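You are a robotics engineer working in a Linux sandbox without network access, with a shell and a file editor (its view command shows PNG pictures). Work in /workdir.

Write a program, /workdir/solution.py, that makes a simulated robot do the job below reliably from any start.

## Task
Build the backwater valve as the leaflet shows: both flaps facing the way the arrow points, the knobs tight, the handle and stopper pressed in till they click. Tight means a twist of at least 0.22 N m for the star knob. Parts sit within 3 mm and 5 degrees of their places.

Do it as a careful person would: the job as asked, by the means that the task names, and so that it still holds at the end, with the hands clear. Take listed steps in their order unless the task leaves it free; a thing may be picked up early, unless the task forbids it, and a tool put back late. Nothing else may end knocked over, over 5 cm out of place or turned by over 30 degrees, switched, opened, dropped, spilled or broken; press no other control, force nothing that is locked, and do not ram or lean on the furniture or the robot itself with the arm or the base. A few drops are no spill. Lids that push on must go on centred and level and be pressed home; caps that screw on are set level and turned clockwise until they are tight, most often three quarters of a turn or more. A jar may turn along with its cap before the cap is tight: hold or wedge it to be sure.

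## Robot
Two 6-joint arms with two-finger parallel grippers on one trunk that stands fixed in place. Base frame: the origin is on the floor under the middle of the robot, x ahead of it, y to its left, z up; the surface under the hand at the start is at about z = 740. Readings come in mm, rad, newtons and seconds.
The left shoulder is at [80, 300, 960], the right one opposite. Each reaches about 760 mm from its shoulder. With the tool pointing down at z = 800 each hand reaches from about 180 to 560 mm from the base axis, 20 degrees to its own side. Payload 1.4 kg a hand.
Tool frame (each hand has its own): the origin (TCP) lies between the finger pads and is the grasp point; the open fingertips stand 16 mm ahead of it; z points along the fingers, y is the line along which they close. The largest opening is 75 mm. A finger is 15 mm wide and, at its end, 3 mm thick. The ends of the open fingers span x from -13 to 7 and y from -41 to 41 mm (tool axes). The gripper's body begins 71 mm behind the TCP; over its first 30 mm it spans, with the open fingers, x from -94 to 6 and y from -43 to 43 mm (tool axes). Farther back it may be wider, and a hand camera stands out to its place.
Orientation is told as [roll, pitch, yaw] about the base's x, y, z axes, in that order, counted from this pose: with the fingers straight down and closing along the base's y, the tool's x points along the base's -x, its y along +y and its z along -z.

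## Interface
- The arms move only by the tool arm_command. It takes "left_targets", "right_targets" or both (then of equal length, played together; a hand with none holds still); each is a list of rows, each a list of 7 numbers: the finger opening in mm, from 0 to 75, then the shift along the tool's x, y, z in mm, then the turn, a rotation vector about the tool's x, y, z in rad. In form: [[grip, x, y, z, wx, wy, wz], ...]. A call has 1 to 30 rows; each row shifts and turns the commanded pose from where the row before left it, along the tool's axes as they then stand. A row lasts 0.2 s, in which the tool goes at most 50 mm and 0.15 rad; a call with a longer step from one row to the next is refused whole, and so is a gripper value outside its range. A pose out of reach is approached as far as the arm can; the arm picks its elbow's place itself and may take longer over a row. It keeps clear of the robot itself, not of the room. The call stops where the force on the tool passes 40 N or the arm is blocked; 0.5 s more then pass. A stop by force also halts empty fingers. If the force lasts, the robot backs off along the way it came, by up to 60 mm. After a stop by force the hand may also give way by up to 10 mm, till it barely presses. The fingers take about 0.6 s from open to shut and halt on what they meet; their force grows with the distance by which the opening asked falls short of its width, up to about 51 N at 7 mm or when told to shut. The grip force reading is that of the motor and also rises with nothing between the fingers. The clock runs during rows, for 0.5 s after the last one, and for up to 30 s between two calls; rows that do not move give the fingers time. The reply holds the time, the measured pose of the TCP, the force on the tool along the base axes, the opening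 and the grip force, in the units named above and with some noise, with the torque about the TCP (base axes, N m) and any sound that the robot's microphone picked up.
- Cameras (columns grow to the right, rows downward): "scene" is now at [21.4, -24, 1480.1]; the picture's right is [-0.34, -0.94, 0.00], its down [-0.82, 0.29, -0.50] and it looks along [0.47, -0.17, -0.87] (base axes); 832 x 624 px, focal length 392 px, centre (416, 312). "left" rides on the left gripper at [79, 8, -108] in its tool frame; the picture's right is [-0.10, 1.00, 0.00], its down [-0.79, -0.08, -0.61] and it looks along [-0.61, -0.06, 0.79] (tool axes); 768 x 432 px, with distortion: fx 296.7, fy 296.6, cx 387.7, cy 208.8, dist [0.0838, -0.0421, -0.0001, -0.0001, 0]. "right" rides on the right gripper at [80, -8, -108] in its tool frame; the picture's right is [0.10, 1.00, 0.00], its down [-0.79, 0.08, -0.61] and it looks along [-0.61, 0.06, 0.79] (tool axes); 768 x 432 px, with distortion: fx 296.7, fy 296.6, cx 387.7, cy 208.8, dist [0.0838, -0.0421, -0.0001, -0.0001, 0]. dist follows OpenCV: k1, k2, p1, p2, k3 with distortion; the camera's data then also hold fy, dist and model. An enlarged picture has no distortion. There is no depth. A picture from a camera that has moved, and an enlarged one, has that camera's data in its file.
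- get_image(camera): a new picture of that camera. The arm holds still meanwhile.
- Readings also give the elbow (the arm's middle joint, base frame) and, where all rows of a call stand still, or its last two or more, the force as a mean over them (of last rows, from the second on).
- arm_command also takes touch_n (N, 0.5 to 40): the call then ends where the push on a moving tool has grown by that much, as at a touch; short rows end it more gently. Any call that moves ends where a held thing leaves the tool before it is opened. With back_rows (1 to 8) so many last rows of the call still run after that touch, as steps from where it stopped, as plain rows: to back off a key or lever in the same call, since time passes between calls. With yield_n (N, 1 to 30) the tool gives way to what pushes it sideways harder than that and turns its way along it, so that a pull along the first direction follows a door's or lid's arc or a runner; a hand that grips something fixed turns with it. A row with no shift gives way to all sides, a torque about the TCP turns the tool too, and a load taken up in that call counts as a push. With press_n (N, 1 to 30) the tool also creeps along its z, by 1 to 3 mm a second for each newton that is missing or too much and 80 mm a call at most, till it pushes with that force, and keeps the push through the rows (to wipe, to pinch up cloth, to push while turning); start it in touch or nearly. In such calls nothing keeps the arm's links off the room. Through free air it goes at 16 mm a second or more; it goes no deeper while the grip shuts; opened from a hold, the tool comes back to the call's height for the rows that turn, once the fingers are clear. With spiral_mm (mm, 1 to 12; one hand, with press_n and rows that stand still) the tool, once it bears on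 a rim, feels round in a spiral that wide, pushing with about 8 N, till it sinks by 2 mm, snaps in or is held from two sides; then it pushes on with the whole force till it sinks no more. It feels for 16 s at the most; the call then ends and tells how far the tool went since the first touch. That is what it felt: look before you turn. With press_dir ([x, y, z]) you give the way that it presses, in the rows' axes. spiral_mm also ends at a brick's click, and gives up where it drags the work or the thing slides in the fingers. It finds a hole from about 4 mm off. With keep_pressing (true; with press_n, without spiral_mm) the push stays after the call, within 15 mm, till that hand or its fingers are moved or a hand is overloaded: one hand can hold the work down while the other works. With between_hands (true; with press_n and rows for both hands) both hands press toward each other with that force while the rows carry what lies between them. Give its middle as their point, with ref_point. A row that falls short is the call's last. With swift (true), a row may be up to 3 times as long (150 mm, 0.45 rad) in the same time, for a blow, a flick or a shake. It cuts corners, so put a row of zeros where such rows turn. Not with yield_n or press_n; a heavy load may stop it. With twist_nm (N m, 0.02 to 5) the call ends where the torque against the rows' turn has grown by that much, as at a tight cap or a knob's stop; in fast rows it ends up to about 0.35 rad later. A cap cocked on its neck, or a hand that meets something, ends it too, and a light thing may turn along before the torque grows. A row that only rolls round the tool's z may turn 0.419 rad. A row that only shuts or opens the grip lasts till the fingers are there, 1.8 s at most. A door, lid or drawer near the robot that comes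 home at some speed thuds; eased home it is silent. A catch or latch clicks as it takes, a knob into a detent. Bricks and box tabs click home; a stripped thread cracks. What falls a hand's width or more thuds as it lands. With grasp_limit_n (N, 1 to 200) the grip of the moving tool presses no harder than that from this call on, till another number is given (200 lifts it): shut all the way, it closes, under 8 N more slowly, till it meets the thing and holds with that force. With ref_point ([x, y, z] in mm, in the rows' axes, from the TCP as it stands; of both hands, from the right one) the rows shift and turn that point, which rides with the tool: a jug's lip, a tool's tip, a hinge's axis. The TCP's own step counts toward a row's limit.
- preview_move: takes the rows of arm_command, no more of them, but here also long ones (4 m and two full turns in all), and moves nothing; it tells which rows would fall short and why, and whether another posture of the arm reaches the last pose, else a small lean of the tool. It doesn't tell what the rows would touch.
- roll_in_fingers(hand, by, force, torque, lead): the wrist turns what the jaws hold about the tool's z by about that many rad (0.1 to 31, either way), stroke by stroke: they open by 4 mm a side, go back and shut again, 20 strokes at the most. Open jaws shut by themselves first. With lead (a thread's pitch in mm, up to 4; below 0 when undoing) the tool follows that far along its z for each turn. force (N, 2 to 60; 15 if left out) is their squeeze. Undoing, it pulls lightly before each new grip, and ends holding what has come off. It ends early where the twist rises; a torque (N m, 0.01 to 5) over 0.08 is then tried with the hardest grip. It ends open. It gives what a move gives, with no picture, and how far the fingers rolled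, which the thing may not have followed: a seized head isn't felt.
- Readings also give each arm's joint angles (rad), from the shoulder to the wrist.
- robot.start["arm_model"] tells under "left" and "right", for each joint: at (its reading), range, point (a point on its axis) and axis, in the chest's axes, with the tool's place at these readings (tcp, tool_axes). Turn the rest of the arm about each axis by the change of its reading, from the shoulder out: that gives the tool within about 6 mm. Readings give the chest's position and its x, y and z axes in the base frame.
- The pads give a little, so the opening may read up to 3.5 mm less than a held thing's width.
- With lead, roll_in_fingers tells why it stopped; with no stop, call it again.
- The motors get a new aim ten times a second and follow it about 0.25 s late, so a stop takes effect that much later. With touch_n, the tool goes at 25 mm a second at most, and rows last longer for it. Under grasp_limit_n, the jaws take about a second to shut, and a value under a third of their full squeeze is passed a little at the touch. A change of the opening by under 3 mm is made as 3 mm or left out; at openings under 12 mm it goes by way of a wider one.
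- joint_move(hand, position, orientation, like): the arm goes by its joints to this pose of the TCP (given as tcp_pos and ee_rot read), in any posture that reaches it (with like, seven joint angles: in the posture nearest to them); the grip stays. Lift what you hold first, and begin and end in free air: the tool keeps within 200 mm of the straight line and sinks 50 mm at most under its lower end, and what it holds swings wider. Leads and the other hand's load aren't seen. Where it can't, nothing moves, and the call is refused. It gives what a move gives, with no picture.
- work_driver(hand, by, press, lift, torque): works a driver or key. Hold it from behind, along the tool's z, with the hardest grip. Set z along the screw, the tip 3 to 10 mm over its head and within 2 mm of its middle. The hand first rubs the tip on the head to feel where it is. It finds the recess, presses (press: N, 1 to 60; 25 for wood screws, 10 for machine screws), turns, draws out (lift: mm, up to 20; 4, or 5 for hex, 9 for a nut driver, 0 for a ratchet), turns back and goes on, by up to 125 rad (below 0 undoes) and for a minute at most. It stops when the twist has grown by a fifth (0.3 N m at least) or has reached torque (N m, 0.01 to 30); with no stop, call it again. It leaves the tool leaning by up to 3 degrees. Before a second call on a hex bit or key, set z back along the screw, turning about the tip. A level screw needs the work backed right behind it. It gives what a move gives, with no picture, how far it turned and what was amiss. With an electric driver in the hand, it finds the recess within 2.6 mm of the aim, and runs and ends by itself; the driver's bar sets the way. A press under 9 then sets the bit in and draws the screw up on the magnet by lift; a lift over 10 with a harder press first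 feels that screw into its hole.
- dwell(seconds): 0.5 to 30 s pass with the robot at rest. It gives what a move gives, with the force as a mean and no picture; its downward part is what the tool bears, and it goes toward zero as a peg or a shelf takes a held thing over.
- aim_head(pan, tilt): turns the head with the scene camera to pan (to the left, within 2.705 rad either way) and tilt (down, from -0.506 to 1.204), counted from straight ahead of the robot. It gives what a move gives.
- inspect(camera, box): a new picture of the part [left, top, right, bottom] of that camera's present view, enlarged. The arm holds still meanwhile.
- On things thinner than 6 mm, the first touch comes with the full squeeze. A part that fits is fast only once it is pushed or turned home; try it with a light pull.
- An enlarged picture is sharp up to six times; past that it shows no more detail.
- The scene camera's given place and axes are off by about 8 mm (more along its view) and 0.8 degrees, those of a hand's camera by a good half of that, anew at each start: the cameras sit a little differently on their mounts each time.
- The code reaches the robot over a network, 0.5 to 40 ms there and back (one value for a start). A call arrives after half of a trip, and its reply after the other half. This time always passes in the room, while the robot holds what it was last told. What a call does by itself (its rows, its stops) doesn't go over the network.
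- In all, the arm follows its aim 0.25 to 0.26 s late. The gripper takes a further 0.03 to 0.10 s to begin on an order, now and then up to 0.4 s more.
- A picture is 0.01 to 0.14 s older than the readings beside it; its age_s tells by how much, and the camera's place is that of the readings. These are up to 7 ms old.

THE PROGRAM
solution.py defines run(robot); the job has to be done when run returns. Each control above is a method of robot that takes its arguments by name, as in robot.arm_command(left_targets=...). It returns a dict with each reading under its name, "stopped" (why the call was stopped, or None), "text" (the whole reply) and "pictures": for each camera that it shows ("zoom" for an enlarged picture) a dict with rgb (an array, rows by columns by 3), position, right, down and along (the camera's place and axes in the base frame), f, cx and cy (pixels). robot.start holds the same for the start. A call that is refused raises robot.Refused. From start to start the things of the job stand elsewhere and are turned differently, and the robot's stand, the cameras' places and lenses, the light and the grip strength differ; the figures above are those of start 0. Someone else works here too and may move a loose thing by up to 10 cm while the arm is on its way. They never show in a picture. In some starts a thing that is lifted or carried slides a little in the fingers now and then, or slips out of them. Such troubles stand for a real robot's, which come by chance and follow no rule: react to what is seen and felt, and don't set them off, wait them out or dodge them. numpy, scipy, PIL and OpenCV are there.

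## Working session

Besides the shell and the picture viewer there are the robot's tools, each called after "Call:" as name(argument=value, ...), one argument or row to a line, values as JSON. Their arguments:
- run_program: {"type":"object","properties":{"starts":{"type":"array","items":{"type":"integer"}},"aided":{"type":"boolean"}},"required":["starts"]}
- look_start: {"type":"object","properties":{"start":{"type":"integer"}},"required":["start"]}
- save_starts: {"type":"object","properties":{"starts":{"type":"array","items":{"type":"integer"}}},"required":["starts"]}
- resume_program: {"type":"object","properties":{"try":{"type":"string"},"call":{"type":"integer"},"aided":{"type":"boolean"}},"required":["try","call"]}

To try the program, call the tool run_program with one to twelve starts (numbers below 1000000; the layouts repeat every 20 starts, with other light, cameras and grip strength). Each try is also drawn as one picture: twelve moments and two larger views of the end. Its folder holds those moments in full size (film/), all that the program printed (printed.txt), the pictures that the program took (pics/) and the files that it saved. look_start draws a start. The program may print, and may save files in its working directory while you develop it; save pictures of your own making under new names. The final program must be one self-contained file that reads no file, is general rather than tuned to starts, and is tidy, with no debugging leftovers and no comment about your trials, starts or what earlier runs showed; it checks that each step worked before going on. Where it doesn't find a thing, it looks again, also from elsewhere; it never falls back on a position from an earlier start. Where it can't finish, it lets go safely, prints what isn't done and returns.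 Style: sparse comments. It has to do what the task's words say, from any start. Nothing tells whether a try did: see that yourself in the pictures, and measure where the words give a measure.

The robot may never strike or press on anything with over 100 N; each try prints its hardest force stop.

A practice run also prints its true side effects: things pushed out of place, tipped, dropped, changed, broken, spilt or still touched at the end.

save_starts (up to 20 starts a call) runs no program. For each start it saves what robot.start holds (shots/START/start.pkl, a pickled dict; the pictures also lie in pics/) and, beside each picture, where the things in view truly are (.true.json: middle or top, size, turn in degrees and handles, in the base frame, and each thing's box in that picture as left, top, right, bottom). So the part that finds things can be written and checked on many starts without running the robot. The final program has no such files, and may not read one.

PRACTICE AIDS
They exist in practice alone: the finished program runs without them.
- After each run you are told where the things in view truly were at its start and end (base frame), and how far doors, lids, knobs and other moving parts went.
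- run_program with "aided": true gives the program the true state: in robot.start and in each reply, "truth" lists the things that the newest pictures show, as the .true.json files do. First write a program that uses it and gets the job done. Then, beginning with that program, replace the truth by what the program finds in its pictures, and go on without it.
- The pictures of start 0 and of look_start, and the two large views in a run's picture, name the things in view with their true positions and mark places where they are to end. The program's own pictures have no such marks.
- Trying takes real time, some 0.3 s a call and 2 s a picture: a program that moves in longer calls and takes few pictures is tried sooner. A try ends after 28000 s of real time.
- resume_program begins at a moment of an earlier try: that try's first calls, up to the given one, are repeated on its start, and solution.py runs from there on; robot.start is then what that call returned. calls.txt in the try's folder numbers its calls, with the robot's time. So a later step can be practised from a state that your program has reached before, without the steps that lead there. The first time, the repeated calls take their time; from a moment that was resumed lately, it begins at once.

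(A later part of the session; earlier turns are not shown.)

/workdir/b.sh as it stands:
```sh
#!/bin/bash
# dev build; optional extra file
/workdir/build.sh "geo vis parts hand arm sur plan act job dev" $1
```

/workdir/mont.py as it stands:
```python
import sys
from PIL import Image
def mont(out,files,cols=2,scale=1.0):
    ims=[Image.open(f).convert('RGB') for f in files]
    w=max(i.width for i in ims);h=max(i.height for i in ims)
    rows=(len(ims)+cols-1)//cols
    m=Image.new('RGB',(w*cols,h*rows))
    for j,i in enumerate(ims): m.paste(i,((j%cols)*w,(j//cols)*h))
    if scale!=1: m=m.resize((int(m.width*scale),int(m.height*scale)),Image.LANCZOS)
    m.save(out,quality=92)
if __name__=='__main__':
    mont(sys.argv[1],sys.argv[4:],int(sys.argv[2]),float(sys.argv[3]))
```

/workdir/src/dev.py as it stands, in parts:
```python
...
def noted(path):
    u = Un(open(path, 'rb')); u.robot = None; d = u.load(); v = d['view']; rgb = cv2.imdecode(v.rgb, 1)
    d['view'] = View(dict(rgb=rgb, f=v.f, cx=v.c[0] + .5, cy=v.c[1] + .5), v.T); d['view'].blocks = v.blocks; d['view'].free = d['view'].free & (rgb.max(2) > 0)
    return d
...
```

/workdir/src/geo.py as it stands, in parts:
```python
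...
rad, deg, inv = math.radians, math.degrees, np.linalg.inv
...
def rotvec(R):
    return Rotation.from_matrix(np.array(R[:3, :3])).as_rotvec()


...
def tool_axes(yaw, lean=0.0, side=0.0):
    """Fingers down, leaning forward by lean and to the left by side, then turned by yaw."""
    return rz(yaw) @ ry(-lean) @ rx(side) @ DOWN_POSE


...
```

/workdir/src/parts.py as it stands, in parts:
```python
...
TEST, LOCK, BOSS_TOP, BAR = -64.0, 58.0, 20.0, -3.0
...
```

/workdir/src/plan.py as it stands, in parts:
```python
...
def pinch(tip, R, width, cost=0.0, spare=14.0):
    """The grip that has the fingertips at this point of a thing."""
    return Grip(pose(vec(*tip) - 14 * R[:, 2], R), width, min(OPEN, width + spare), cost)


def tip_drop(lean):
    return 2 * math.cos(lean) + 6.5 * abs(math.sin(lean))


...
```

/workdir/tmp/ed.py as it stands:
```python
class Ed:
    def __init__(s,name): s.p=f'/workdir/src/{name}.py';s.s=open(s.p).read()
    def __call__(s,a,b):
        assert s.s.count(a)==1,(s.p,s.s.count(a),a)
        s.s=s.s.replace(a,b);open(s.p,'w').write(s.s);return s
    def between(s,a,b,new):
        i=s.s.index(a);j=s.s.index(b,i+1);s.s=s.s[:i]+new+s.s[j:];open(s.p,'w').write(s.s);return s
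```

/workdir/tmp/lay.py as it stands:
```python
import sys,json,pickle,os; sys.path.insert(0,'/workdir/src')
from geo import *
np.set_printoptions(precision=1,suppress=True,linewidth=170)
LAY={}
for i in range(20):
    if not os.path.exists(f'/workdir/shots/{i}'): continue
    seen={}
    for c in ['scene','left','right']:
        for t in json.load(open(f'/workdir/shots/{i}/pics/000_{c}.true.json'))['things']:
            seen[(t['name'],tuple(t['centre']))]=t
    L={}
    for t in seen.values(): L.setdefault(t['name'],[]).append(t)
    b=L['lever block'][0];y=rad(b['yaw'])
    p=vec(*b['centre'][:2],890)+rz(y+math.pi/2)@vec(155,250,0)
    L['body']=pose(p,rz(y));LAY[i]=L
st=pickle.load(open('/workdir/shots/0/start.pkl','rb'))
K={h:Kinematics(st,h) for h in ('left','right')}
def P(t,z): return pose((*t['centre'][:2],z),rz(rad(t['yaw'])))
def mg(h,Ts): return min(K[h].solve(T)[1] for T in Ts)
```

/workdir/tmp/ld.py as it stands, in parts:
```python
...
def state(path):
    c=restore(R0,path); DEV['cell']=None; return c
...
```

```bash
cd /workdir && cat src/parts.py && cat tmp/map.py tmp/ld.py tmp/e26.py
```

```text
# ---------------------------------------------------------------- the parts

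TABLE, FLANGE = 740.0, 890.0
STUDS = [(-97.0, 77.0), (97.0, 77.0), (-97.0, -77.0), (97.0, -77.0)]
STUD_TOP, FLOOR, SLOTS = 20.0, -132.0, (-45.0, 25.0)
TEST, LOCK, BOSS_TOP, BAR = -64.0, 58.0, 20.0, -3.0
FIFTH, LOBE_AT, LOBE = 2 * math.pi / 5, 14.15, 5.5
ALONG_X = pose(R=ry(math.pi / 2))


def frame_boxes(shape, inner, outer, z0, z1):
    (a, b), (c, d) = inner, outer
    for box in ((-c, c, b, d), (-c, c, -d, -b), (-c, -a, -d, d), (a, c, -d, d)):
        shape.box(*box, z0, z1, False)
    return shape


def flow_marks():
    """What tells the body's ends apart: the arrow on each side and the slots."""
    s = Shape()
    arrow = ((-40, -92), (-40, -105), (12, -105), (12, -115), (43, -98.5), (12, -82), (12, -92))
    for side in (-1, 1):
        s.path([(x, side * 68.2, z) for x, z in arrow], closed=True)
        for slot, x in itertools.product(SLOTS, (-8.2, -3.3, 3.3, 8.2)):
            s.path([(slot + x, side * 55, FLOOR), (slot + x, side * 55, -20)])
    return frame_boxes(frame_boxes(s, (80, 63), (112, 92), -7.5, 0), (80, 63), (85, 68), -140, -1)


def body_shape():
    """Origin in the middle of the flange's top, x along the flow."""
    s = frame_boxes(frame_boxes(Shape(), (80, 63), (112, 92), -7.5, 0), (80, 63), (85, 68), -140, -1)
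    rim = rectangle(-111.85, 111.85, -91.85, 91.85)
    s.loop(rim, 0).loop(rim, -7.4).loop(rectangle(-80, 80, -63, 63), 0)
    s.box(-149, 149, -79, 79, -150, -140, False).loop(rectangle(-149, 149, -79, 79), -149.5)
    for x, y in STUDS:
        s.drum(x, y, 3.9, 0, 18.5, rings=()).ring(x, y, 3, 19.6)
    for x, y in rectangle(-85.2, 85.2, -68, 68):
        s.path([(x, y, -140), (x, y, -8)])
    return s.drum(76, 0, 55, 85, 165, ALONG_X, (1,)).drum(76, 0, 64, -165, -85, ALONG_X, (), False)


def lid_shape():
    s = Shape().box(-111.8, 111.8, -91.8, 91.8, 0.3, 8).box(BAR - 6.6, BAR + 6.6, -43.8, 43.8, 8, 35)
    for x, y in STUDS:
        s.ring(x, y, 4.75, 8)
    s.drum(TEST, 0, 17.7, 8, BOSS_TOP - 0.4).ring(TEST, 0, 12.1, BOSS_TOP - 0.4)
    return s.drum(LOCK, 0, 11.6, 8, BOSS_TOP - 0.4).ring(LOCK, 0, 5.7, BOSS_TOP - 0.4)


def lid_marks():
    """What tells the lid's ends apart."""
    s = lid_shape()
    s.lines = [(a, b) for a, b in s.lines if a[2] > 19 and b[2] > 19 and a[2] < 21]
    return s


def gasket_shape():
    s = frame_boxes(Shape(), (82, 64), (110, 90), 0, 3)
    for z in (0, 3):
        s.loop(rectangle(-110, 110, -90, 90), z).loop(rectangle(-82, 82, -64, 64), z)
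    for x, y in STUDS:
        s.ring(x, y, 4.55, 3)
    return s


def gate_shape():
    """Origin in the middle of the lower edge, x to the flap's side."""
    plate = [(0, -59.2), (0, 59.2), (-3, 62.2), (-116.7, 62.2), (-116.7, -62.2), (-3, -62.2)]
    s = Shape().loop(plate, -3, ALONG_X).loop(plate, 3, ALONG_X).solid(plate, -3, 3, ALONG_X).ring(-56, 0, 44, -3, ALONG_X)
    s.box(-6.3, 6.3, -21.7, 21.7, 111.4, 130.3).box(3, 11.5, -15.8, 15.8, 99.6, 108.9, False)
    s.loop(rectangle(-108.9, -99.6, -15.8, 15.8), 11.5, ALONG_X)
    return s.drum(-58, 0, 48.5, 3, 6.6, ALONG_X, (1,), False).drum(-58, 0, 19.8, 6.6, 9.6, ALONG_X, (1,), False)


def gate_marks():
    """What tells a gate's faces apart."""
    s = gate_shape()
    s.lines = [(a, b) for a, b in s.lines if max(abs(a[1]), abs(b[1])) < 55 and max(a[2], b[2]) < 110]
    return s


def knob_shape():
    """A lobe lies along x."""
    a = np.arange(60) * math.pi / 30
    star = (16.8 + 2.45 * np.cos(5 * a))[:, None] * np.c_[np.cos(a), np.sin(a)]
    s = Shape().loop(star * 1.005, 25.1).loop(star * 0.99, 12.35).drum(0, 0, 8.85, 0, 12.35, rings=(0,))
    for k in range(5):
        s.solid(np.r_[[(0, 0)], star[np.arange(-6, 7, 2) + 12 * k] * 0.98], 12.5, 24.9)
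        s.drum(LOBE_AT, 0, LOBE, 13.4, 24.1, pose(R=rz(k * FIFTH)), ())
    return s


def handle_shape():
    """Origin at the end of the shaft, the bar along x."""
    return Shape().drum(0, 0, 5.4, 0, 31, rings=(0,)).drum(0, 0, 11, 31, 39).box(-26.7, 26.7, -7.4, 7.4, 40.2, 56.7)


def stopper_shape():
    s = Shape().drum(0, 0, 11.9, 0, 11.5, rings=(0,)).drum(0, 0, 17.5, 11.5, 14.1)
    return s.drum(0, 0, 12.9, 14.1, 30.5, rings=(1,)).ring(0, 0, 11.4, 32)


def rack_shape():
    s = Shape().box(-60, 60, -70, 70, 0, 10)
    for x, dx, y in itertools.product((-35, 35), (-9, 9), (-61.5, 61.5)):
        s.box(x + dx - 5, x + dx + 5, y - 8.5, y + 8.5, 10, 45, False)
    return s


def leaflet_shape():
    board = [(-210, -96, 0), (210, -96, 0), (210, 38, 265), (-210, 38, 265)]
    return Shape().path(board, closed=True).hull(board + [(-210, 97, 0), (210, 97, 0)])


BODY, LID, GASKET, GATE, KNOB = body_shape(), lid_shape(), gasket_shape(), gate_shape(), knob_shape()
HANDLE, STOPPER, RACK, LEAFLET = handle_shape(), stopper_shape(), rack_shape(), leaflet_shape()
BLOCK = Shape().box(-35, 35, -35, 35, 0, 34).ring(0, 0, 7, 34)
REST = Shape().box(-65, -55, -88, 88, 0, 16, False).box(55, 65, -88, 88, 0, 16, False).box(-55, 55, -10, 10, 0, 16, False)

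# A rest is a way of lying on the bench, with the turn after which it looks the same; marks tell like ends apart.
Sort = collections.namedtuple("Sort", "shape colour area support rests marks level", defaults=[None, TABLE])


def rest(shape, period, R=np.eye(3), level=TABLE):
    middle, lowest = R @ sum(shape.bounds) / 2, (np.concatenate(shape.corners) @ R[2]).min()
    return pose((-middle[0], -middle[1], level - lowest), R), rad(period)


def tipped(shape, *tilts):
    return [rest(shape, 360, ry(-rad(tilt))) for tilt in tilts]


GATE_SORT = Sort(GATE, "other", 14000, 0.5, [rest(GATE, 360, ry(rad(2)), TABLE + 10)] + tipped(GATE, 88, -93), gate_marks())
KNOB_SORT = Sort(KNOB, "dark", 1100, 0.58, [rest(KNOB, 72), rest(KNOB, 72, rx(math.pi))] + tipped(KNOB, 59, 90))
BODY_SORT = Sort(BODY, "orange", 60000, 0.55, [(pose((0, 0, FLANGE)), 2 * math.pi)], flow_marks())
GATES, KNOBS = ["steel gate", "black gate"], [f"knob {k + 1}" for k in range(4)]
SORTS = {
    "leaflet": Sort(LEAFLET, "white", 90000, 0.45, [rest(LEAFLET, 140)]),
    "lid": Sort(LID, "orange", 36000, 0.55, [rest(LID, 360)], lid_marks()),
    "gasket": Sort(GASKET, "dark", 17000, 0.55, [rest(GASKET, 180, level=TABLE + 16), rest(GASKET, 180)]),
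    **dict.fromkeys(GATES, GATE_SORT),
    **dict.fromkeys(KNOBS, KNOB_SORT),
    "handle": Sort(HANDLE, "red", 1200, 0.52, [rest(HANDLE, 360, rx(rad(98))), rest(HANDLE, 180), rest(HANDLE, 180, rx(math.pi))]),
    "stopper": Sort(STOPPER, "yellow", 1000, 0.55, [rest(STOPPER, 0), rest(STOPPER, 0, rx(math.pi))] + tipped(STOPPER, 64, 106)),
    "block": Sort(BLOCK, "other", 500, 0.62, [rest(BLOCK, 90)]),
}
def topdown(c,extra=(),s=0.55):
    im=np.full((int(1000*s),int(1500*s),3),255,np.uint8)
    def px(P): P=np.atleast_2d(P);return np.c_[(750-P[:,1])*s,(1000-P[:,0])*s].round().astype(np.int32)
    T,h=c.top;cv2.polylines(im,[px(apply(T,np.c_[rectangle(-h[0],h[0],-h[1],h[1]),np.zeros(4)]))],True,(200,200,200))
    for n,t in list(c.things.items()):
        for p in t.shape.corners: cv2.polylines(im,[cv2.convexHull(px(apply(t.T,p)))],True,(0,0,0))
        cv2.putText(im,n[:1]+n[-1:] if 'knob' in n else n[:4],tuple(map(int,px(t.middle())[0])),0,.4,(255,0,0))
    for sh,T,col in extra:
        for p in sh.corners: cv2.polylines(im,[cv2.convexHull(px(apply(T,p)))],True,col)
    for a in c.arms:
        for r in (5,620,680): cv2.circle(im,tuple(map(int,px(a.kin.base)[0])),int(r*s),(0,160,0))
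    return im
import os,sys;os.environ['MODS']='geo vis parts hand arm sur plan act job'
exec(open('/workdir/dv.py').read());exec(open('/workdir/src/dev.py').read())
DEV['file']=open('/dev/null','w')
class R0: start=None; Refused=Exception
def state(path):
    c=restore(R0,path); DEV['cell']=None; return c
note=lambda *a,**k:None
def run(robot): resume(robot,'/workdir/runs/025_start18/state_184.pkl', KNOBS[1:]+['handle','stopper'])
```

```bash
cd /workdir && for i in 8 18; do timeout 280 python3 tmp/t5.py $i; done; python3 mont.py tmp/a.jpg 2 1 tmp/m8.png tmp/m18.png
```

```text
{'knob 1': np.False_, 'knob 2': np.True_, 'knob 3': np.True_, 'knob 4': np.True_, 'handle': np.True_, 'stopper': np.True_} 1.630768060684204
[array([140.,   0.,   0.]), array([158., -28.,   0.])] 6.388546466827393
266 13.772747993469238
feasible 130 910 14.740230321884155
3.1463871183109857 Rw28([96,-40,1] 45) put-46 s0 14.947101593017578 7
[array([  5., 187.,   9.]), array([  5., 187., -41.]), array([175., 187., -41.]), array([155., 187., -41.]), array([155., 187.,   9.]), array([  5., 187., -46.]), array([ 26., 187., -46.]), array([ 48., 187., -46.]), array([ 69., 187., -46.]), array([ 90., 187., -46.]), array([111., 187., -46.]), array([133., 187., -46.]), array([154., 187., -46.]), array([175., 187., -46.])] [[ 0.3 -0.6 -0.8]
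 [ 0.2  0.8 -0.5]
 [ 0.9  0.   0.3]]
[0.1, 0.18, 0.78, 0.74, 0.65, 0.19, 0.29, 0.38, 0.47, 0.55, 0.62, 0.68, 0.74, 0.79] [np.float64(53.9), np.float64(22.4), np.float64(33.7), np.float64(29.6), 60.0, np.float64(17.4), np.float64(17.4), np.float64(11.2), np.float64(3.8), np.float64(14.3), np.float64(17.0), np.float64(19.8), np.float64(25.2), np.float64(28.9)]
then 0.8400000000000115 put8
{'knob 1': np.False_, 'knob 2': np.True_, 'knob 3': np.True_, 'knob 4': np.True_, 'handle': np.True_, 'stopper': np.True_} 1.2154200077056885
[array([200.,   0.,   0.]), array([217., -38.,   0.])] 6.952200174331665
148 14.992008686065674
feasible 95 456 15.55522084236145
3.1315054077773596 Rw28([96,-40,1] 45) put-46 s0 15.655086278915405 3
[array([-47., 186.,   9.]), array([-47., 186., -41.]), array([183., 186., -41.]), array([163., 186., -41.]), array([163., 186.,   9.]), array([-47., 186., -46.]), array([-19., 186., -46.]), array([ 10., 186., -46.]), array([ 39., 186., -46.]), array([ 68., 186., -46.]), array([ 96., 186., -46.]), array([125., 186., -46.]), array([154., 186., -46.]), array([183., 186., -46.])] [[ 0.3 -0.6 -0.8]
 [ 0.2  0.8 -0.5]
 [ 0.9  0.   0.3]]
[0.1, 0.19, 0.8, 0.81, 0.77, 0.19, 0.32, 0.45, 0.56, 0.65, 0.74, 0.8, 0.81, 0.8] [60.0, np.float64(22.4), np.float64(33.9), np.float64(29.1), 60.0, np.float64(17.4), np.float64(17.4), np.float64(17.4), np.float64(17.4), np.float64(3.8), np.float64(14.3), np.float64(19.8), np.float64(25.2), np.float64(28.9)]
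then 0.8400000000000115 put8
```

View /workdir/tmp/a.jpg

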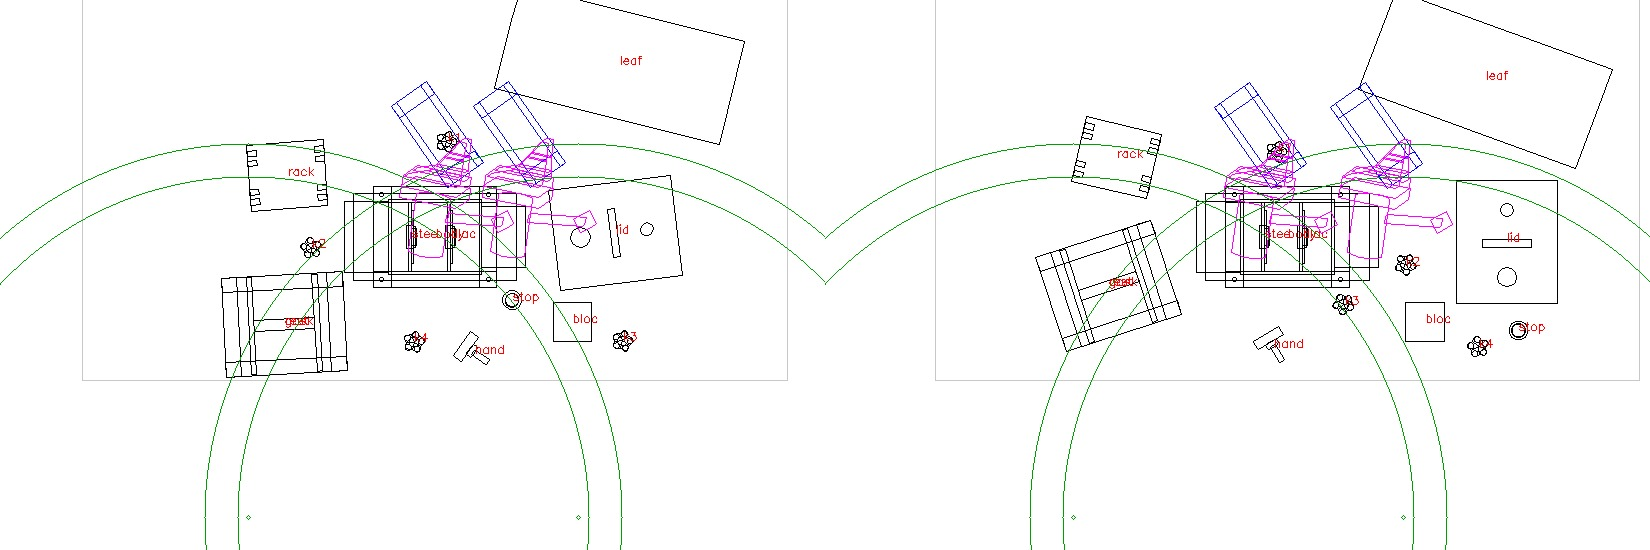

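```bash
cd /workdir && python3 - <<'E'
exec(open('tmp/ed.py').read())
e=Ed('job')
e("yield 3 * abs(slant) + (aside / 70) ** 2,","yield 2 * (slant / rad(20)) ** 4 + (aside / 70) ** 2,")
E
for i in 8 18; do timeout 280 python3 tmp/t5.py $i | grep -v 'np.float'; done; python3 mont.py tmp/a.jpg 2 1 tmp/m8.png tmp/m18.png
```

```text
{'knob 1': np.False_, 'knob 2': np.True_, 'knob 3': np.True_, 'knob 4': np.True_, 'handle': np.True_, 'stopper': np.True_} 1.6547021865844727
[array([140.,   0.,   0.]), array([158., -28.,   0.])] 6.371320724487305
266 13.645596742630005
feasible 130 910 14.604965209960938
7.068628709472133 Rw28([96,-40,1] 52) put-46 s0 14.723587989807129 2
[array([  3., 189.,   9.]), array([  3., 189., -41.]), array([173., 189., -41.]), array([153., 189., -41.]), array([153., 189.,   9.]), array([  3., 189., -46.]), array([ 24., 189., -46.]), array([ 45., 189., -46.]), array([ 66., 189., -46.]), array([ 88., 189., -46.]), array([109., 189., -46.]), array([130., 189., -46.]), array([151., 189., -46.]), array([173., 189., -46.])] [[ 0.3 -0.4 -0.9]
 [ 0.1  0.9 -0.4]
 [ 0.9  0.   0.3]]
then 1.839999999999966 put8
{'knob 1': np.False_, 'knob 2': np.True_, 'knob 3': np.True_, 'knob 4': np.True_, 'handle': np.True_, 'stopper': np.True_} 1.170353889465332
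[array([200.,   0.,   0.]), array([217., -38.,   0.])] 6.956977844238281
148 15.598027229309082
feasible 95 456 16.174646615982056
7.139840691190608 Rw28([96,-40,1] 52) put-46 s0 16.26317000389099 2
[array([-47., 190.,   9.]), array([-47., 190., -41.]), array([183., 190., -41.]), array([163., 190., -41.]), array([163., 190.,   9.]), array([-47., 190., -46.]), array([-18., 190., -46.]), array([ 11., 190., -46.]), array([ 40., 190., -46.]), array([ 68., 190., -46.]), array([ 97., 190., -46.]), array([126., 190., -46.]), array([155., 190., -46.]), array([183., 190., -46.])] [[ 0.3 -0.4 -0.9]
 [ 0.1  0.9 -0.4]
 [ 0.9  0.   0.3]]
then 1.84 put8
```

```bash
cd /workdir && timeout 570 python3 tmp/plantest.py all lid | paste - - | cut -c1-200
```

```text
-- 0	  lid        0.0 0.2s Rw14([-3,9,18] 38) put3
-- 1	  lid        0.1 0.0s Rw14([-3,11,18] 52) put3
-- 2	  lid        2.7 0.5s Rw14([-3,-5,16] 23) lay[ 502. -451.] Rw14([-3,10,18] 45) put3
-- 3	  lid        0.5 0.1s Rw14([-3,10,18] 45) put3
-- 4	  lid        5.5 0.6s Lw23([58,0,15] 30) lay[152. 790.] Lw14([-3,2,15] 8) put3
-- 5	  lid        0.0 0.0s Rw14([-3,10,18] 45) put3
-- 6	  lid        3.4 0.4s Rw36([-64,0,17] 45) put3
-- 8	  lid        0.0 0.0s Rw14([-3,10,18] 45) put3
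-- 9	  lid        3.5 0.4s Rw36([-64,0,17] 45) put3
-- 10	  lid        3.4 0.4s Rw14([-3,-5,16] 23) lay[ 524. -506.] Rw14([-3,10,18] 45) put3
-- 11	  lid        0.0 0.0s Rw14([-3,11,18] 52) put3
-- 12	  lid        2.9 0.5s Rw14([-3,-2,15] 8) lay[ 501. -564.] Rw14([-3,10,18] 45) put3
-- 13	  lid        0.0 0.0s Lw14([-3,7,17] 30) put3
-- 14	  lid        0.0 0.0s Lw14([-3,9,18] 38) put3
-- 15	  lid        0.0 0.0s Rw14([-3,2,15] 8) put3
-- 16	  lid        0.3 0.0s Rw14([-3,11,18] 52) put3
-- 17	  lid        0.0 0.0s Rw14([-3,10,18] 45) put3
-- 18	  lid        5.0 0.4s Rw36([-64,0,15] 30) lay[ 597. -551.] Rw14([-3,10,18] 45) put3
-- 19	  lid        0.0 0.0s Rw14([-3,11,18] 52) put3
rss 125	
```

```bash
cd /workdir && grep -n "STEP lid" -A400 runs/026_start18/log.txt | grep -E "PLAN|TROUBLE|clasp|regard|STEP|CHECKPOINT" | sed -E 's/ +/ /g' | cut -c1-190 | head -50
```

```text
213: 278 608s === STEP lid
223- 279 608s PLAN lid 5.0 cpu 0.4: (take right w36([-64,0,15] 30)) (lay <477.1,-32.8,-150.3 y1 t0>) (take right w14([-3,10,18] 45)) put <0.0,0.0,3.0 y-0 t0>
237- 288 622s clasp right lid w36([-64,0,15] 30) -> None | at [ 401.2 -81.4 -122.1] lag [-0.4 -0.3 -0.3] open 35.3 F [-2. 1. 1.] Tq [-0.04 -0.04 0.03] 
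241- 291 624s ~ regard LID sup 0.84 n 499 moved [ 0.2 -0.1 0. 0.1 6.4 0.3]
242- 291 624s ~ regard LID sup 0.84 n 499 moved [ 0.2 -0.1 0. 0. 6.4 0.3]
243- 291 624s PLAN lid 5.0 cpu 0.4: (lay <423.9,-19.5,-150.3 y2 t0>) (take right w14([-3,9,18] 38)) put <0.0,0.0,3.0 y-0 t0>
246- 294 633s ~ regard LID sup 0.32 n 493 moved [-0.2 1.1 1.5 9.9 1.8 1. ]
247- 294 633s ~ regard LID sup 0.32 n 493 moved [-0.2 1.5 1.8 10.2 1.8 1.1]
248- 294 633s TROUBLE in lay : the lid does not sit right in the fingers
249- 294 633s TROUBLE in put : the lid does not sit right in the fingers
277- 303 654s PLAN lid 5.0 cpu 0.4: (take right w36([-64,0,14] 15)) (lay <396.2,10.5,-150.3 y42 t0>) (take right w14([-3,10,18] 45)) put <0.0,0.0,3.0 y-0 t0>
291- 311 668s clasp right lid w36([-64,0,14] 15) -> None | at [ 405.1 -89.7 -122.1] lag [-0.4 -0.6 -0.2] open 35.3 F [ 0. -1. 1.] Tq [ 0.09 -0.03 0.02] 
295- 314 671s ~ regard LID sup 0.82 n 540 moved [-0.1 -0.1 0.5 -1.4 6.6 -0.3]
296- 314 671s ~ regard LID sup 0.82 n 540 moved [-0.1 -0.1 0.4 -1.4 6.8 -0.3]
297- 314 671s PLAN lid 5.0 cpu 0.4: (lay <415.2,28.9,-150.3 y35 t0>) (take right w14([-3,11,18] 52)) put <0.0,0.0,3.0 y-0 t0>
301- 315 674s TROUBLE in travel : the lid slipped out of the fingers
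302- 315 674s TROUBLE in lay : the lid slipped out of the fingers
303- 315 674s TROUBLE in put : the lid slipped out of the fingers
323- 319 680s PLAN lid 3.6 cpu 0.4: (take right w36([-64,0,17] 45)) put <0.0,0.0,3.0 y-0 t0>
337- 328 696s clasp right lid w36([-64,0,17] 45) -> None | at [ 393.4 -49.7 -123.9] lag [-0.5 0.5 -1.2] open 34.6 F [ 0. -2. 0.] Tq [-0.03 -0.14 -0.05] 
341- 331 699s ~ regard LID sup 0.71 n 305 moved [ 0.8 1.9 0.4 0.4 -0.1 0.2]
342- 331 699s ~ regard LID sup 0.71 n 300 moved [ 0.9 2. 0.5 0.5 -0.2 0.1]
343- 331 699s PLAN lid 3.2 cpu 0.4: put <0.0,0.0,3.0 y-0 t0>
349- 336 724s ~ regard LID sup 0.75 n 297 moved [ 1.1 -0.5 0.8 0.1 -0.2 0.4]
350- 336 724s ~ regard LID sup 0.75 n 299 moved [ 1. -0.5 0.8 0.1 -0.2 0.4]
360- 343 728s ~ regard LID sup 0.76 n 298 moved [-0.2 -0.2 0. 0.1 0. 0.4]
361- 343 728s ~ regard LID sup 0.76 n 299 moved [-0.1 -0.2 0. 0.1 0. 0.4]
380- 361 754s ~ regard LID sup 0.74 n 281 moved [ 0.7 -0.1 0.2 -0.1 -0.7 0.3]
381- 361 754s ~ regard LID sup 0.74 n 281 moved [ 0.8 -0.1 0.1 -0.1 -0.7 0.2]
395- 368 770s === CHECKPOINT lid done real 689s cpu 59s pics 55 rss 451 MB
396- 368 770s === STEP knob 1
406- 369 770s PLAN knob 1 4.0 cpu 2.1: (take right w38([-1,1,12] 52)) (lay <-293.8,-188.3,-150.0 y24 t0>) (take left w37([1,1,12] 52)) put <-97.0,77.0,18.0 y96 t0>
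420- 379 789s clasp right knob 1 w38([-1,1,12] 52) -> None | at [ 169.4 139.3 -126. ] lag [0.9 0.5 0.5] open 37.2 F [-1. 0. 1.] Tq [ 0.01 -0.02 0.03] 
424- 381 791s ~ regard KNOB sup 0.82 n 134 moved [-0.2 -0.6 -0.3 0.4 -0.9 0.1]
425- 381 791s ~ regard KNOB sup 0.82 n 133 moved [-0.4 -0.6 -0.3 0.4 -0.8 -2.8]
426- 381 791s PLAN knob 1 3.4 cpu 1.5: (lay <-71.2,-146.3,-150.0 y-74 t0>) (take left w37([-2,0,12] 52)) put <-97.0,77.0,18.0 y-48 t0>
429- 385 807s ~ regard KNOB sup 0.78 n 134 moved [-0.6 -0.4 -0.4 0.1 -0.9 3.6]
430- 385 807s ~ regard KNOB sup 0.78 n 134 moved [-0.6 -0.4 -0.4 0. -0.9 2.1]
437- 390 814s PLAN knob 1 0.9 cpu 0.0: (take left w37([-2,0,12] 52)) put <-97.0,77.0,18.0 y-48 t0>
452- 401 837s clasp left knob 1 w37([-2,0,12] 52) -> None | at [ -77.5 -150.4 -126.7] lag [ 0.5 -1.4 0.5] open 36.1 F [-1. 0. 0.] Tq [ 0.01 0.03 -0.02] 
456- 403 838s ~ regard KNOB sup 0.79 n 131 moved [-1.8 2.2 0.1 -0.6 -0.5 -4.1]
457- 403 838s ~ regard KNOB sup 0.81 n 130 moved [-2. 2.5 0.1 -0.6 -0.4 -4.2]
458- 403 838s PLAN knob 1 1.1 cpu 0.0: put <-97.0,77.0,18.0 y-48 t0>
466- 407 857s ~ regard KNOB sup 0.81 n 101 moved [-1.1 0.3 0.1 -0.3 -0.7 -4.7]
467- 407 857s ~ regard KNOB sup 0.81 n 100 moved [-0.9 0.3 0.1 -0.4 -0.6 -4.5]
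479- 413 862s ~ regard KNOB sup 0.75 n 101 moved [-1.1 0.4 0.1 0.6 -0.4 -5.5]
480- 413 862s ~ regard KNOB sup 0.75 n 101 moved [-1.2 0.4 0.1 0.6 -0.5 -5.4]
490- 417 864s ~ regard KNOB sup 0.81 n 101 moved [-2. 0.7 0.1 -0.1 -0.2 -4.8]
491- 417 864s ~ regard KNOB sup 0.79 n 101 moved [-2.3 0.4 0.1 0.1 0. 1.1]
501- 423 868s ~ regard KNOB sup 0.78 n 99 moved [-1.7 0.7 0. 0. 0.1 -5.2]
```

```bash
cd /workdir && cat > tmp/t6.py <<'E'
exec(open('/workdir/tmp/ld.py').read())
import glob
c=state('/workdir/runs/025_start18/state_184.pkl');m=c.arms[1].mount
for f in sorted(glob.glob('runs/026_start18/n*_regard_LID.pkl'))[:4]+sorted(glob.glob('runs/025_start6/n*_regard_LID.pkl'))[:2]+sorted(glob.glob('runs/025_start4/n*_regard_LID.pkl'))[:3]:
    d=noted(f);mm=c.arms[0].mount if 'start4' in f else m
    G=inv(d['prior'])@d['view'].T@inv(mm);D=inv(d['prior'])@d['fit'].T
    print(f[5:],'close',G[:3,1].round(2),'z',G[:3,2].round(2),'sag(lid axes)',np.degrees(rotvec(D)).round(1))
E
python3 tmp/t6.py
```

```text
026_start18/n0291_regard_LID.pkl close [-0.  1.  0.] z [ 0.5   0.   -0.87] sag(lid axes) [-0.1  6.4  0.3]
026_start18/n0294_regard_LID.pkl close [-0.  1.  0.] z [ 0.5  -0.   -0.87] sag(lid axes) [-1.4 10.2  1.1]
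026_start18/n0314_regard_LID.pkl close [0. 1. 0.] z [ 0.26  0.   -0.97] sag(lid axes) [-0.   6.9 -0.3]
026_start18/n0331_regard_LID.pkl close [-0.97  0.26  0.  ] z [ 0.18  0.69 -0.7 ] sag(lid axes) [ 0.5 -0.1  0.1]
025_start6/n0238_regard_LID.pkl close [-0.87  0.5  -0.  ] z [ 0.35  0.61 -0.71] sag(lid axes) [ 0.4  0.  -0. ]
025_start6/n0242_regard_LID.pkl close [-0.87  0.5  -0.  ] z [ 0.35  0.61 -0.71] sag(lid axes) [0.1 0.2 0.1]
025_start4/n0249_regard_LID.pkl close [ 0.7  -0.71 -0.01] z [-0.37 -0.35 -0.86] sag(lid axes) [-0.5  0.3  0.1]
025_start4/n0254_regard_LID.pkl close [ 0.7  -0.71 -0.01] z [-0.37 -0.35 -0.86] sag(lid axes) [-1.3  0.4  0.2]
025_start4/n0270_regard_LID.pkl close [-1.   -0.   -0.01] z [ 0.01 -0.13 -0.99] sag(lid axes) [-0.2 -0.3  0.2]
```

```bash
cd /workdir && python3 - <<'E'
exec(open('tmp/ed.py').read())
e=Ed('plan')
e("""        yield pinch((TEST, 0, 10.5 + tip_drop(lean)), tool_axes(yaw, lean), 36, 3.0)
        yield pinch((LOCK, 0, 10.5 + tip_drop(lean)), tool_axes(yaw, lean), 23, 3.5)
""","""        swivel = 6 * math.cos(yaw) ** 4
        yield pinch((TEST, 0, 10.5 + tip_drop(lean)), tool_axes(yaw, lean), 36, 3.0 + swivel)
        yield pinch((LOCK, 0, 10.5 + tip_drop(lean)), tool_axes(yaw, lean), 23, 3.5 + swivel)
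""")
E
grep -n "def tool_axes" -A4 src/geo.py; timeout 570 python3 tmp/plantest.py 4,6,9,18 lid | paste - - | cut -c1-200; ./b.sh
```

```text
108:def tool_axes(yaw, lean=0.0, side=0.0):
109-    """Fingers down, leaning forward by lean and to the left by side, then turned by yaw."""
110-    return rz(yaw) @ ry(-lean) @ rx(side) @ DOWN_POSE
111-
112-
-- 4	  lid        5.7 0.7s Lw23([58,0,15] 30) lay[152. 790.] Lw14([-3,2,15] 8) put3
-- 6	  lid        3.7 0.4s Rw36([-64,0,17] 45) put3
-- 9	  lid        3.5 0.4s Rw36([-64,0,17] 45) put3
-- 18	  lid        5.2 0.4s Rw36([-64,0,15] 30) lay[ 549. -532.] Rw14([-3,10,18] 45) put3
rss 121	
2663 solution.py
```

Call:
run_program(
  starts=[0,1,3,8,9,14],
  aided=true,
)

```text
start 0: the program ran to its end; ended at 1535 s after 823 calls; force stops 3, the hardest at 48 N; side effects: none; picture: runs/027_start0/film.png
truly, at the start (base frame, mm): steel flap gate middle [507.0, 26.0, 815.0], turned 149.0 degrees; black flap gate middle [567.0, -10.0, 815.0], turned 149.0 degrees; lid gasket middle [316.0, -26.0, 757.0], turned -89.0 degrees; backwater valve lid middle [491.0, -680.0, 758.0], turned -89.0 degrees; star knob middle [324.0, -227.0, 753.0], turned 170.0 degrees; star knob middle [346.0, -496.0, 753.0], turned -99.0 degrees; star knob middle [633.0, -273.0, 753.0], turned 78.0 degrees; star knob middle [340.0, -401.0, 753.0], turned -122.0 degrees; locking handle middle [270.0, -476.0, 752.0], turned -80.0 degrees; gasket rest middle [316.0, -26.0, 748.0], turned -89.0 degrees; lever block middle [315.0, -590.0, 757.0], turned -90.0 degrees; gate rack middle [541.0, 6.0, 762.0], turned -31.0 degrees
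truly, at the end (base frame, mm): steel flap gate middle [467.0, -338.0, 800.0], turned 180.0 degrees; black flap gate middle [469.0, -367.0, 894.0], turned -90.0 degrees; lid gasket middle [316.0, -26.0, 757.0], turned -89.0 degrees; backwater valve lid middle [491.0, -680.0, 758.0], turned -89.0 degrees; star knob middle [324.0, -227.0, 753.0], turned 170.0 degrees; star knob middle [346.0, -496.0, 753.0], turned -99.0 degrees; star knob middle [633.0, -273.0, 753.0], turned 78.0 degrees; star knob middle [340.0, -401.0, 753.0], turned -122.0 degrees; locking handle middle [270.0, -476.0, 752.0], turned -80.0 degrees; test stopper middle [345.0, -720.0, 756.0], turned -109.0 degrees; lever block middle [315.0, -590.0, 757.0], turned -90.0 degrees
the black gate does not go in; trying again
the black gate does not go in; trying again
the black gate does not go in; trying again
the black gate does not go in; trying again
the black gate does not sit in its place; trying again
Stopped: the black gate was not found. Not done: black gate, gasket, lid, knob 1, knob 2, knob 3, knob 4, handle, stopper.
calls 823 pics 266 real 1936 rss 298

start 1: the program ran to its end; ended at 2092 s after 969 calls; force stops 0; side effects: none; picture: runs/027_start1/film.png
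truly, at the start (base frame, mm): steel flap gate middle [682.0, 186.0, 815.0], turned 166.0 degrees; black flap gate middle [749.0, 169.0, 815.0], turned 166.0 degrees; lid gasket middle [492.0, 208.0, 757.0], turned -87.0 degrees; backwater valve lid middle [588.0, -475.0, 758.0], turned -177.0 degrees; star knob middle [379.0, -66.0, 753.0], turned -54.0 degrees; star knob middle [345.0, -141.0, 753.0], turned 150.0 degrees; star knob middle [410.0, -425.0, 753.0], turned -139.0 degrees; star knob middle [440.0, -189.0, 753.0], turned 155.0 degrees; locking handle middle [450.0, -280.0, 769.0], turned -72.0 degrees; test stopper middle [406.0, -558.0, 756.0], turned 105.0 degrees; gasket rest middle [492.0, 208.0, 748.0], turned -87.0 degrees; lever block middle [415.0, -340.0, 757.0], turned -90.0 degrees; gate rack middle [720.0, 176.0, 762.0], turned -14.0 degrees
truly, at the end (base frame, mm): steel flap gate middle [569.0, -48.0, 823.0], turned -90.0 degrees; black flap gate middle [570.0, -117.0, 823.0], turned -90.0 degrees; lid gasket middle [570.0, -91.0, 891.0], turned -90.0 degrees; backwater valve lid middle [571.0, -90.0, 911.0], turned -90.0 degrees; star knob middle [494.0, 6.0, 914.0], turned -21.0 degrees; star knob middle [492.0, -187.0, 914.0], turned 160.0 degrees; star knob middle [647.0, -188.0, 914.0], turned -100.0 degrees; star knob middle [646.0, 7.0, 914.0], turned -173.0 degrees; locking handle middle [571.0, -148.0, 912.0], turned -89.0 degrees; test stopper middle [571.0, -26.0, 917.0], turned -112.0 degrees
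the lid is not where it was; trying again
the knob 2 does not sit in its place; trying again
The valve is built.
calls 969 pics 207 real 2305 rss 299

start 3: the program ran to its end; ended at 2155 s after 943 calls; force stops 0; side effects: none; picture: runs/027_start3/film.png
truly, at the start (base frame, mm): steel flap gate middle [721.0, 319.0, 815.0], turned 150.0 degrees; black flap gate middle [782.0, 285.0, 815.0], turned 150.0 degrees; lid gasket middle [436.0, 358.0, 757.0], turned -99.0 degrees; backwater valve lid middle [599.0, -301.0, 758.0], turned -96.0 degrees; star knob middle [411.0, -15.0, 753.0], turned 117.0 degrees; star knob middle [408.0, 188.0, 753.0], turned -29.0 degrees; star knob middle [342.0, -120.0, 753.0], turned -77.0 degrees; star knob middle [374.0, 76.0, 753.0], turned -25.0 degrees; locking handle middle [365.0, -343.0, 752.0], turned 123.0 degrees; test stopper middle [448.0, -371.0, 756.0], turned -13.0 degrees; lever block middle [415.0, -240.0, 757.0], turned -90.0 degrees; gasket rest middle [436.0, 358.0, 748.0], turned -99.0 degrees; gate rack middle [756.0, 300.0, 762.0], turned -30.0 degrees
truly, at the end (base frame, mm): steel flap gate middle [570.0, 53.0, 823.0], turned -90.0 degrees; black flap gate middle [570.0, -18.0, 823.0], turned -90.0 degrees; lid gasket middle [570.0, 11.0, 891.0], turned 90.0 degrees; backwater valve lid middle [571.0, 11.0, 911.0], turned -90.0 degrees; star knob middle [646.0, 107.0, 914.0], turned 179.0 degrees; star knob middle [648.0, -86.0, 914.0], turned 21.0 degrees; star knob middle [493.0, -86.0, 914.0], turned 89.0 degrees; star knob middle [494.0, 107.0, 914.0], turned -19.0 degrees; locking handle middle [571.0, -47.0, 912.0], turned 87.0 degrees; test stopper middle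 [571.0, 75.0, 917.0], turned 72.0 degrees
not found: handle; trying again
the handle is not where it was; trying again
the handle does not sit in its place; trying again
the handle does not sit in its place; trying again
The valve is built.
calls 943 pics 209 real 2399 rss 297

start 8: the program ran to its end; ended at 907 s after 410 calls; force stops 0; side effects: none; picture: runs/027_start8/film.png
truly, at the start (base frame, mm): steel flap gate middle [643.0, 226.0, 815.0], turned -176.0 degrees; black flap gate middle [713.0, 231.0, 815.0], turned -176.0 degrees; lid gasket middle [411.0, 234.0, 757.0], turned -87.0 degrees; backwater valve lid middle [577.0, -368.0, 758.0], turned -83.0 degrees; star knob middle [550.0, 185.0, 753.0], turned -64.0 degrees; star knob middle [381.0, -381.0, 753.0], turned -15.0 degrees; star knob middle [379.0, -2.0, 753.0], turned 59.0 degrees; locking handle middle [359.0, -112.0, 752.0], turned 144.0 degrees; test stopper middle [455.0, -180.0, 756.0], turned 74.0 degrees; lever block middle [415.0, -290.0, 757.0], turned -90.0 degrees; gasket rest middle [411.0, 234.0, 748.0], turned -87.0 degrees; gate rack middle [683.0, 229.0, 762.0], turned 4.0 degrees
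truly, at the end (base frame, mm): steel flap gate middle [571.0, 2.0, 823.0], turned -90.0 degrees; lid gasket middle [571.0, -40.0, 891.0], turned -90.0 degrees; backwater valve lid middle [571.0, -40.0, 911.0], turned -90.0 degrees; star knob middle [647.0, 58.0, 914.0], turned 70.0 degrees; star knob middle [788.0, -197.0, 753.0], turned -129.0 degrees; star knob middle [381.0, -381.0, 753.0], turned -15.0 degrees; star knob middle [379.0, -2.0, 753.0], turned 59.0 degrees; locking handle middle [359.0, -112.0, 752.0], turned 144.0 degrees; test stopper middle [455.0, -180.0, 756.0], turned 74.0 degrees
no way found to get at the knob 2
no way found to get at the knob 2
no way found to bring the knob 2 to its place; trying again
no way found to bring the knob 2 to its place; trying again
no way found to bring the knob 2 to its place; trying again
no way found to bring the knob 2 to its place; trying again
no way found to bring the knob 2 to its place; trying again
Stopped: no way found to bring the knob 2 to its place. Not done: knob 2, knob 3, knob 4, handle, stopper.
calls 410 pics 140 real 1026 rss 405

start 9: the program ran to its end; ended at 2149 s after 928 calls; force stops 0; side effects: none; picture: runs/027_start9/film.png
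truly, at the start (base frame, mm): steel flap gate middle [658.0, 230.0, 815.0], turned 149.0 degrees; black flap gate middle [718.0, 194.0, 815.0], turned 149.0 degrees; lid gasket middle [479.0, 280.0, 757.0], turned -81.0 degrees; backwater valve lid middle [596.0, -416.0, 758.0], turned 0.0 degrees; star knob middle [425.0, -271.0, 753.0], turned 100.0 degrees; star knob middle [342.0, -71.0, 753.0], turned -168.0 degrees; star knob middle [373.0, -190.0, 753.0], turned -160.0 degrees; star knob middle [474.0, 88.0, 753.0], turned 137.0 degrees; locking handle middle [382.0, -424.0, 752.0], turned 174.0 degrees; test stopper middle [436.0, -96.0, 756.0], turned 176.0 degrees; lever block middle [415.0, -340.0, 757.0], turned -90.0 degrees; gasket rest middle [479.0, 280.0, 748.0], turned -81.0 degrees; gate rack middle [692.0, 209.0, 762.0], turned -31.0 degrees
truly, at the end (base frame, mm): steel flap gate middle [571.0, -48.0, 823.0], turned -90.0 degrees; lid gasket middle [570.0, -90.0, 891.0], turned -90.0 degrees; backwater valve lid middle [571.0, -90.0, 911.0], turned -90.0 degrees; star knob middle [646.0, -188.0, 914.0], turned -117.0 degrees; star knob middle [494.0, -188.0, 914.0], turned -67.0 degrees; star knob middle [493.0, 6.0, 914.0], turned -93.0 degrees; star knob middle [646.0, 7.0, 914.0], turned 176.0 degrees; locking handle middle [570.0, -148.0, 912.0], turned 91.0 degrees; test stopper middle [571.0, -26.0, 917.0], turned -163.0 degrees
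the knob 1 is no longer on its stud; trying again
The valve is built.
calls 928 pics 199 real 2417 rss 298

start 14: the program ran to its end; ended at 2028 s after 840 calls; force stops 0; side effects: none; picture: runs/027_start14/film.png
truly, at the start (base frame, mm): steel flap gate middle [500.0, 593.0, 815.0], turned -167.0 degrees; black flap gate middle [569.0, 609.0, 815.0], turned -167.0 degrees; lid gasket middle [340.0, 597.0, 757.0], turned -92.0 degrees; backwater valve lid middle [484.0, -93.0, 758.0], turned -93.0 degrees; star knob middle [268.0, 375.0, 753.0], turned 85.0 degrees; star knob middle [332.0, 159.0, 753.0], turned -63.0 degrees; star knob middle [657.0, 266.0, 753.0], turned 53.0 degrees; star knob middle [289.0, 83.0, 753.0], turned 168.0 degrees; locking handle middle [298.0, -141.0, 752.0], turned -152.0 degrees; test stopper middle [230.0, -48.0, 756.0], turned 69.0 degrees; gasket rest middle [340.0, 597.0, 748.0], turned -92.0 degrees; lever block middle [315.0, 10.0, 757.0], turned -90.0 degrees; gate rack middle [539.0, 602.0, 762.0], turned 13.0 degrees; backwater valve leaflet middle [770.0, -83.0, 873.0], turned -108.0 degrees
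truly, at the end (base frame, mm): lid gasket middle [470.0, 259.0, 891.0], turned -90.0 degrees; backwater valve lid middle [471.0, 261.0, 911.0], turned -90.0 degrees; star knob middle [392.0, 164.0, 914.0], turned 125.0 degrees; star knob middle [548.0, 162.0, 914.0], turned -57.0 degrees; star knob middle [546.0, 357.0, 914.0], turned 160.0 degrees; star knob middle [392.0, 356.0, 914.0], turned -113.0 degrees; locking handle middle [471.0, 203.0, 912.0], turned 90.0 degrees; test stopper middle [471.0, 325.0, 917.0], turned 105.0 degrees; gasket rest middle [340.0, 597.0, 748.0], turned -92.0 degrees
The valve is built.
calls 840 pics 193 real 2270 rss 303
```

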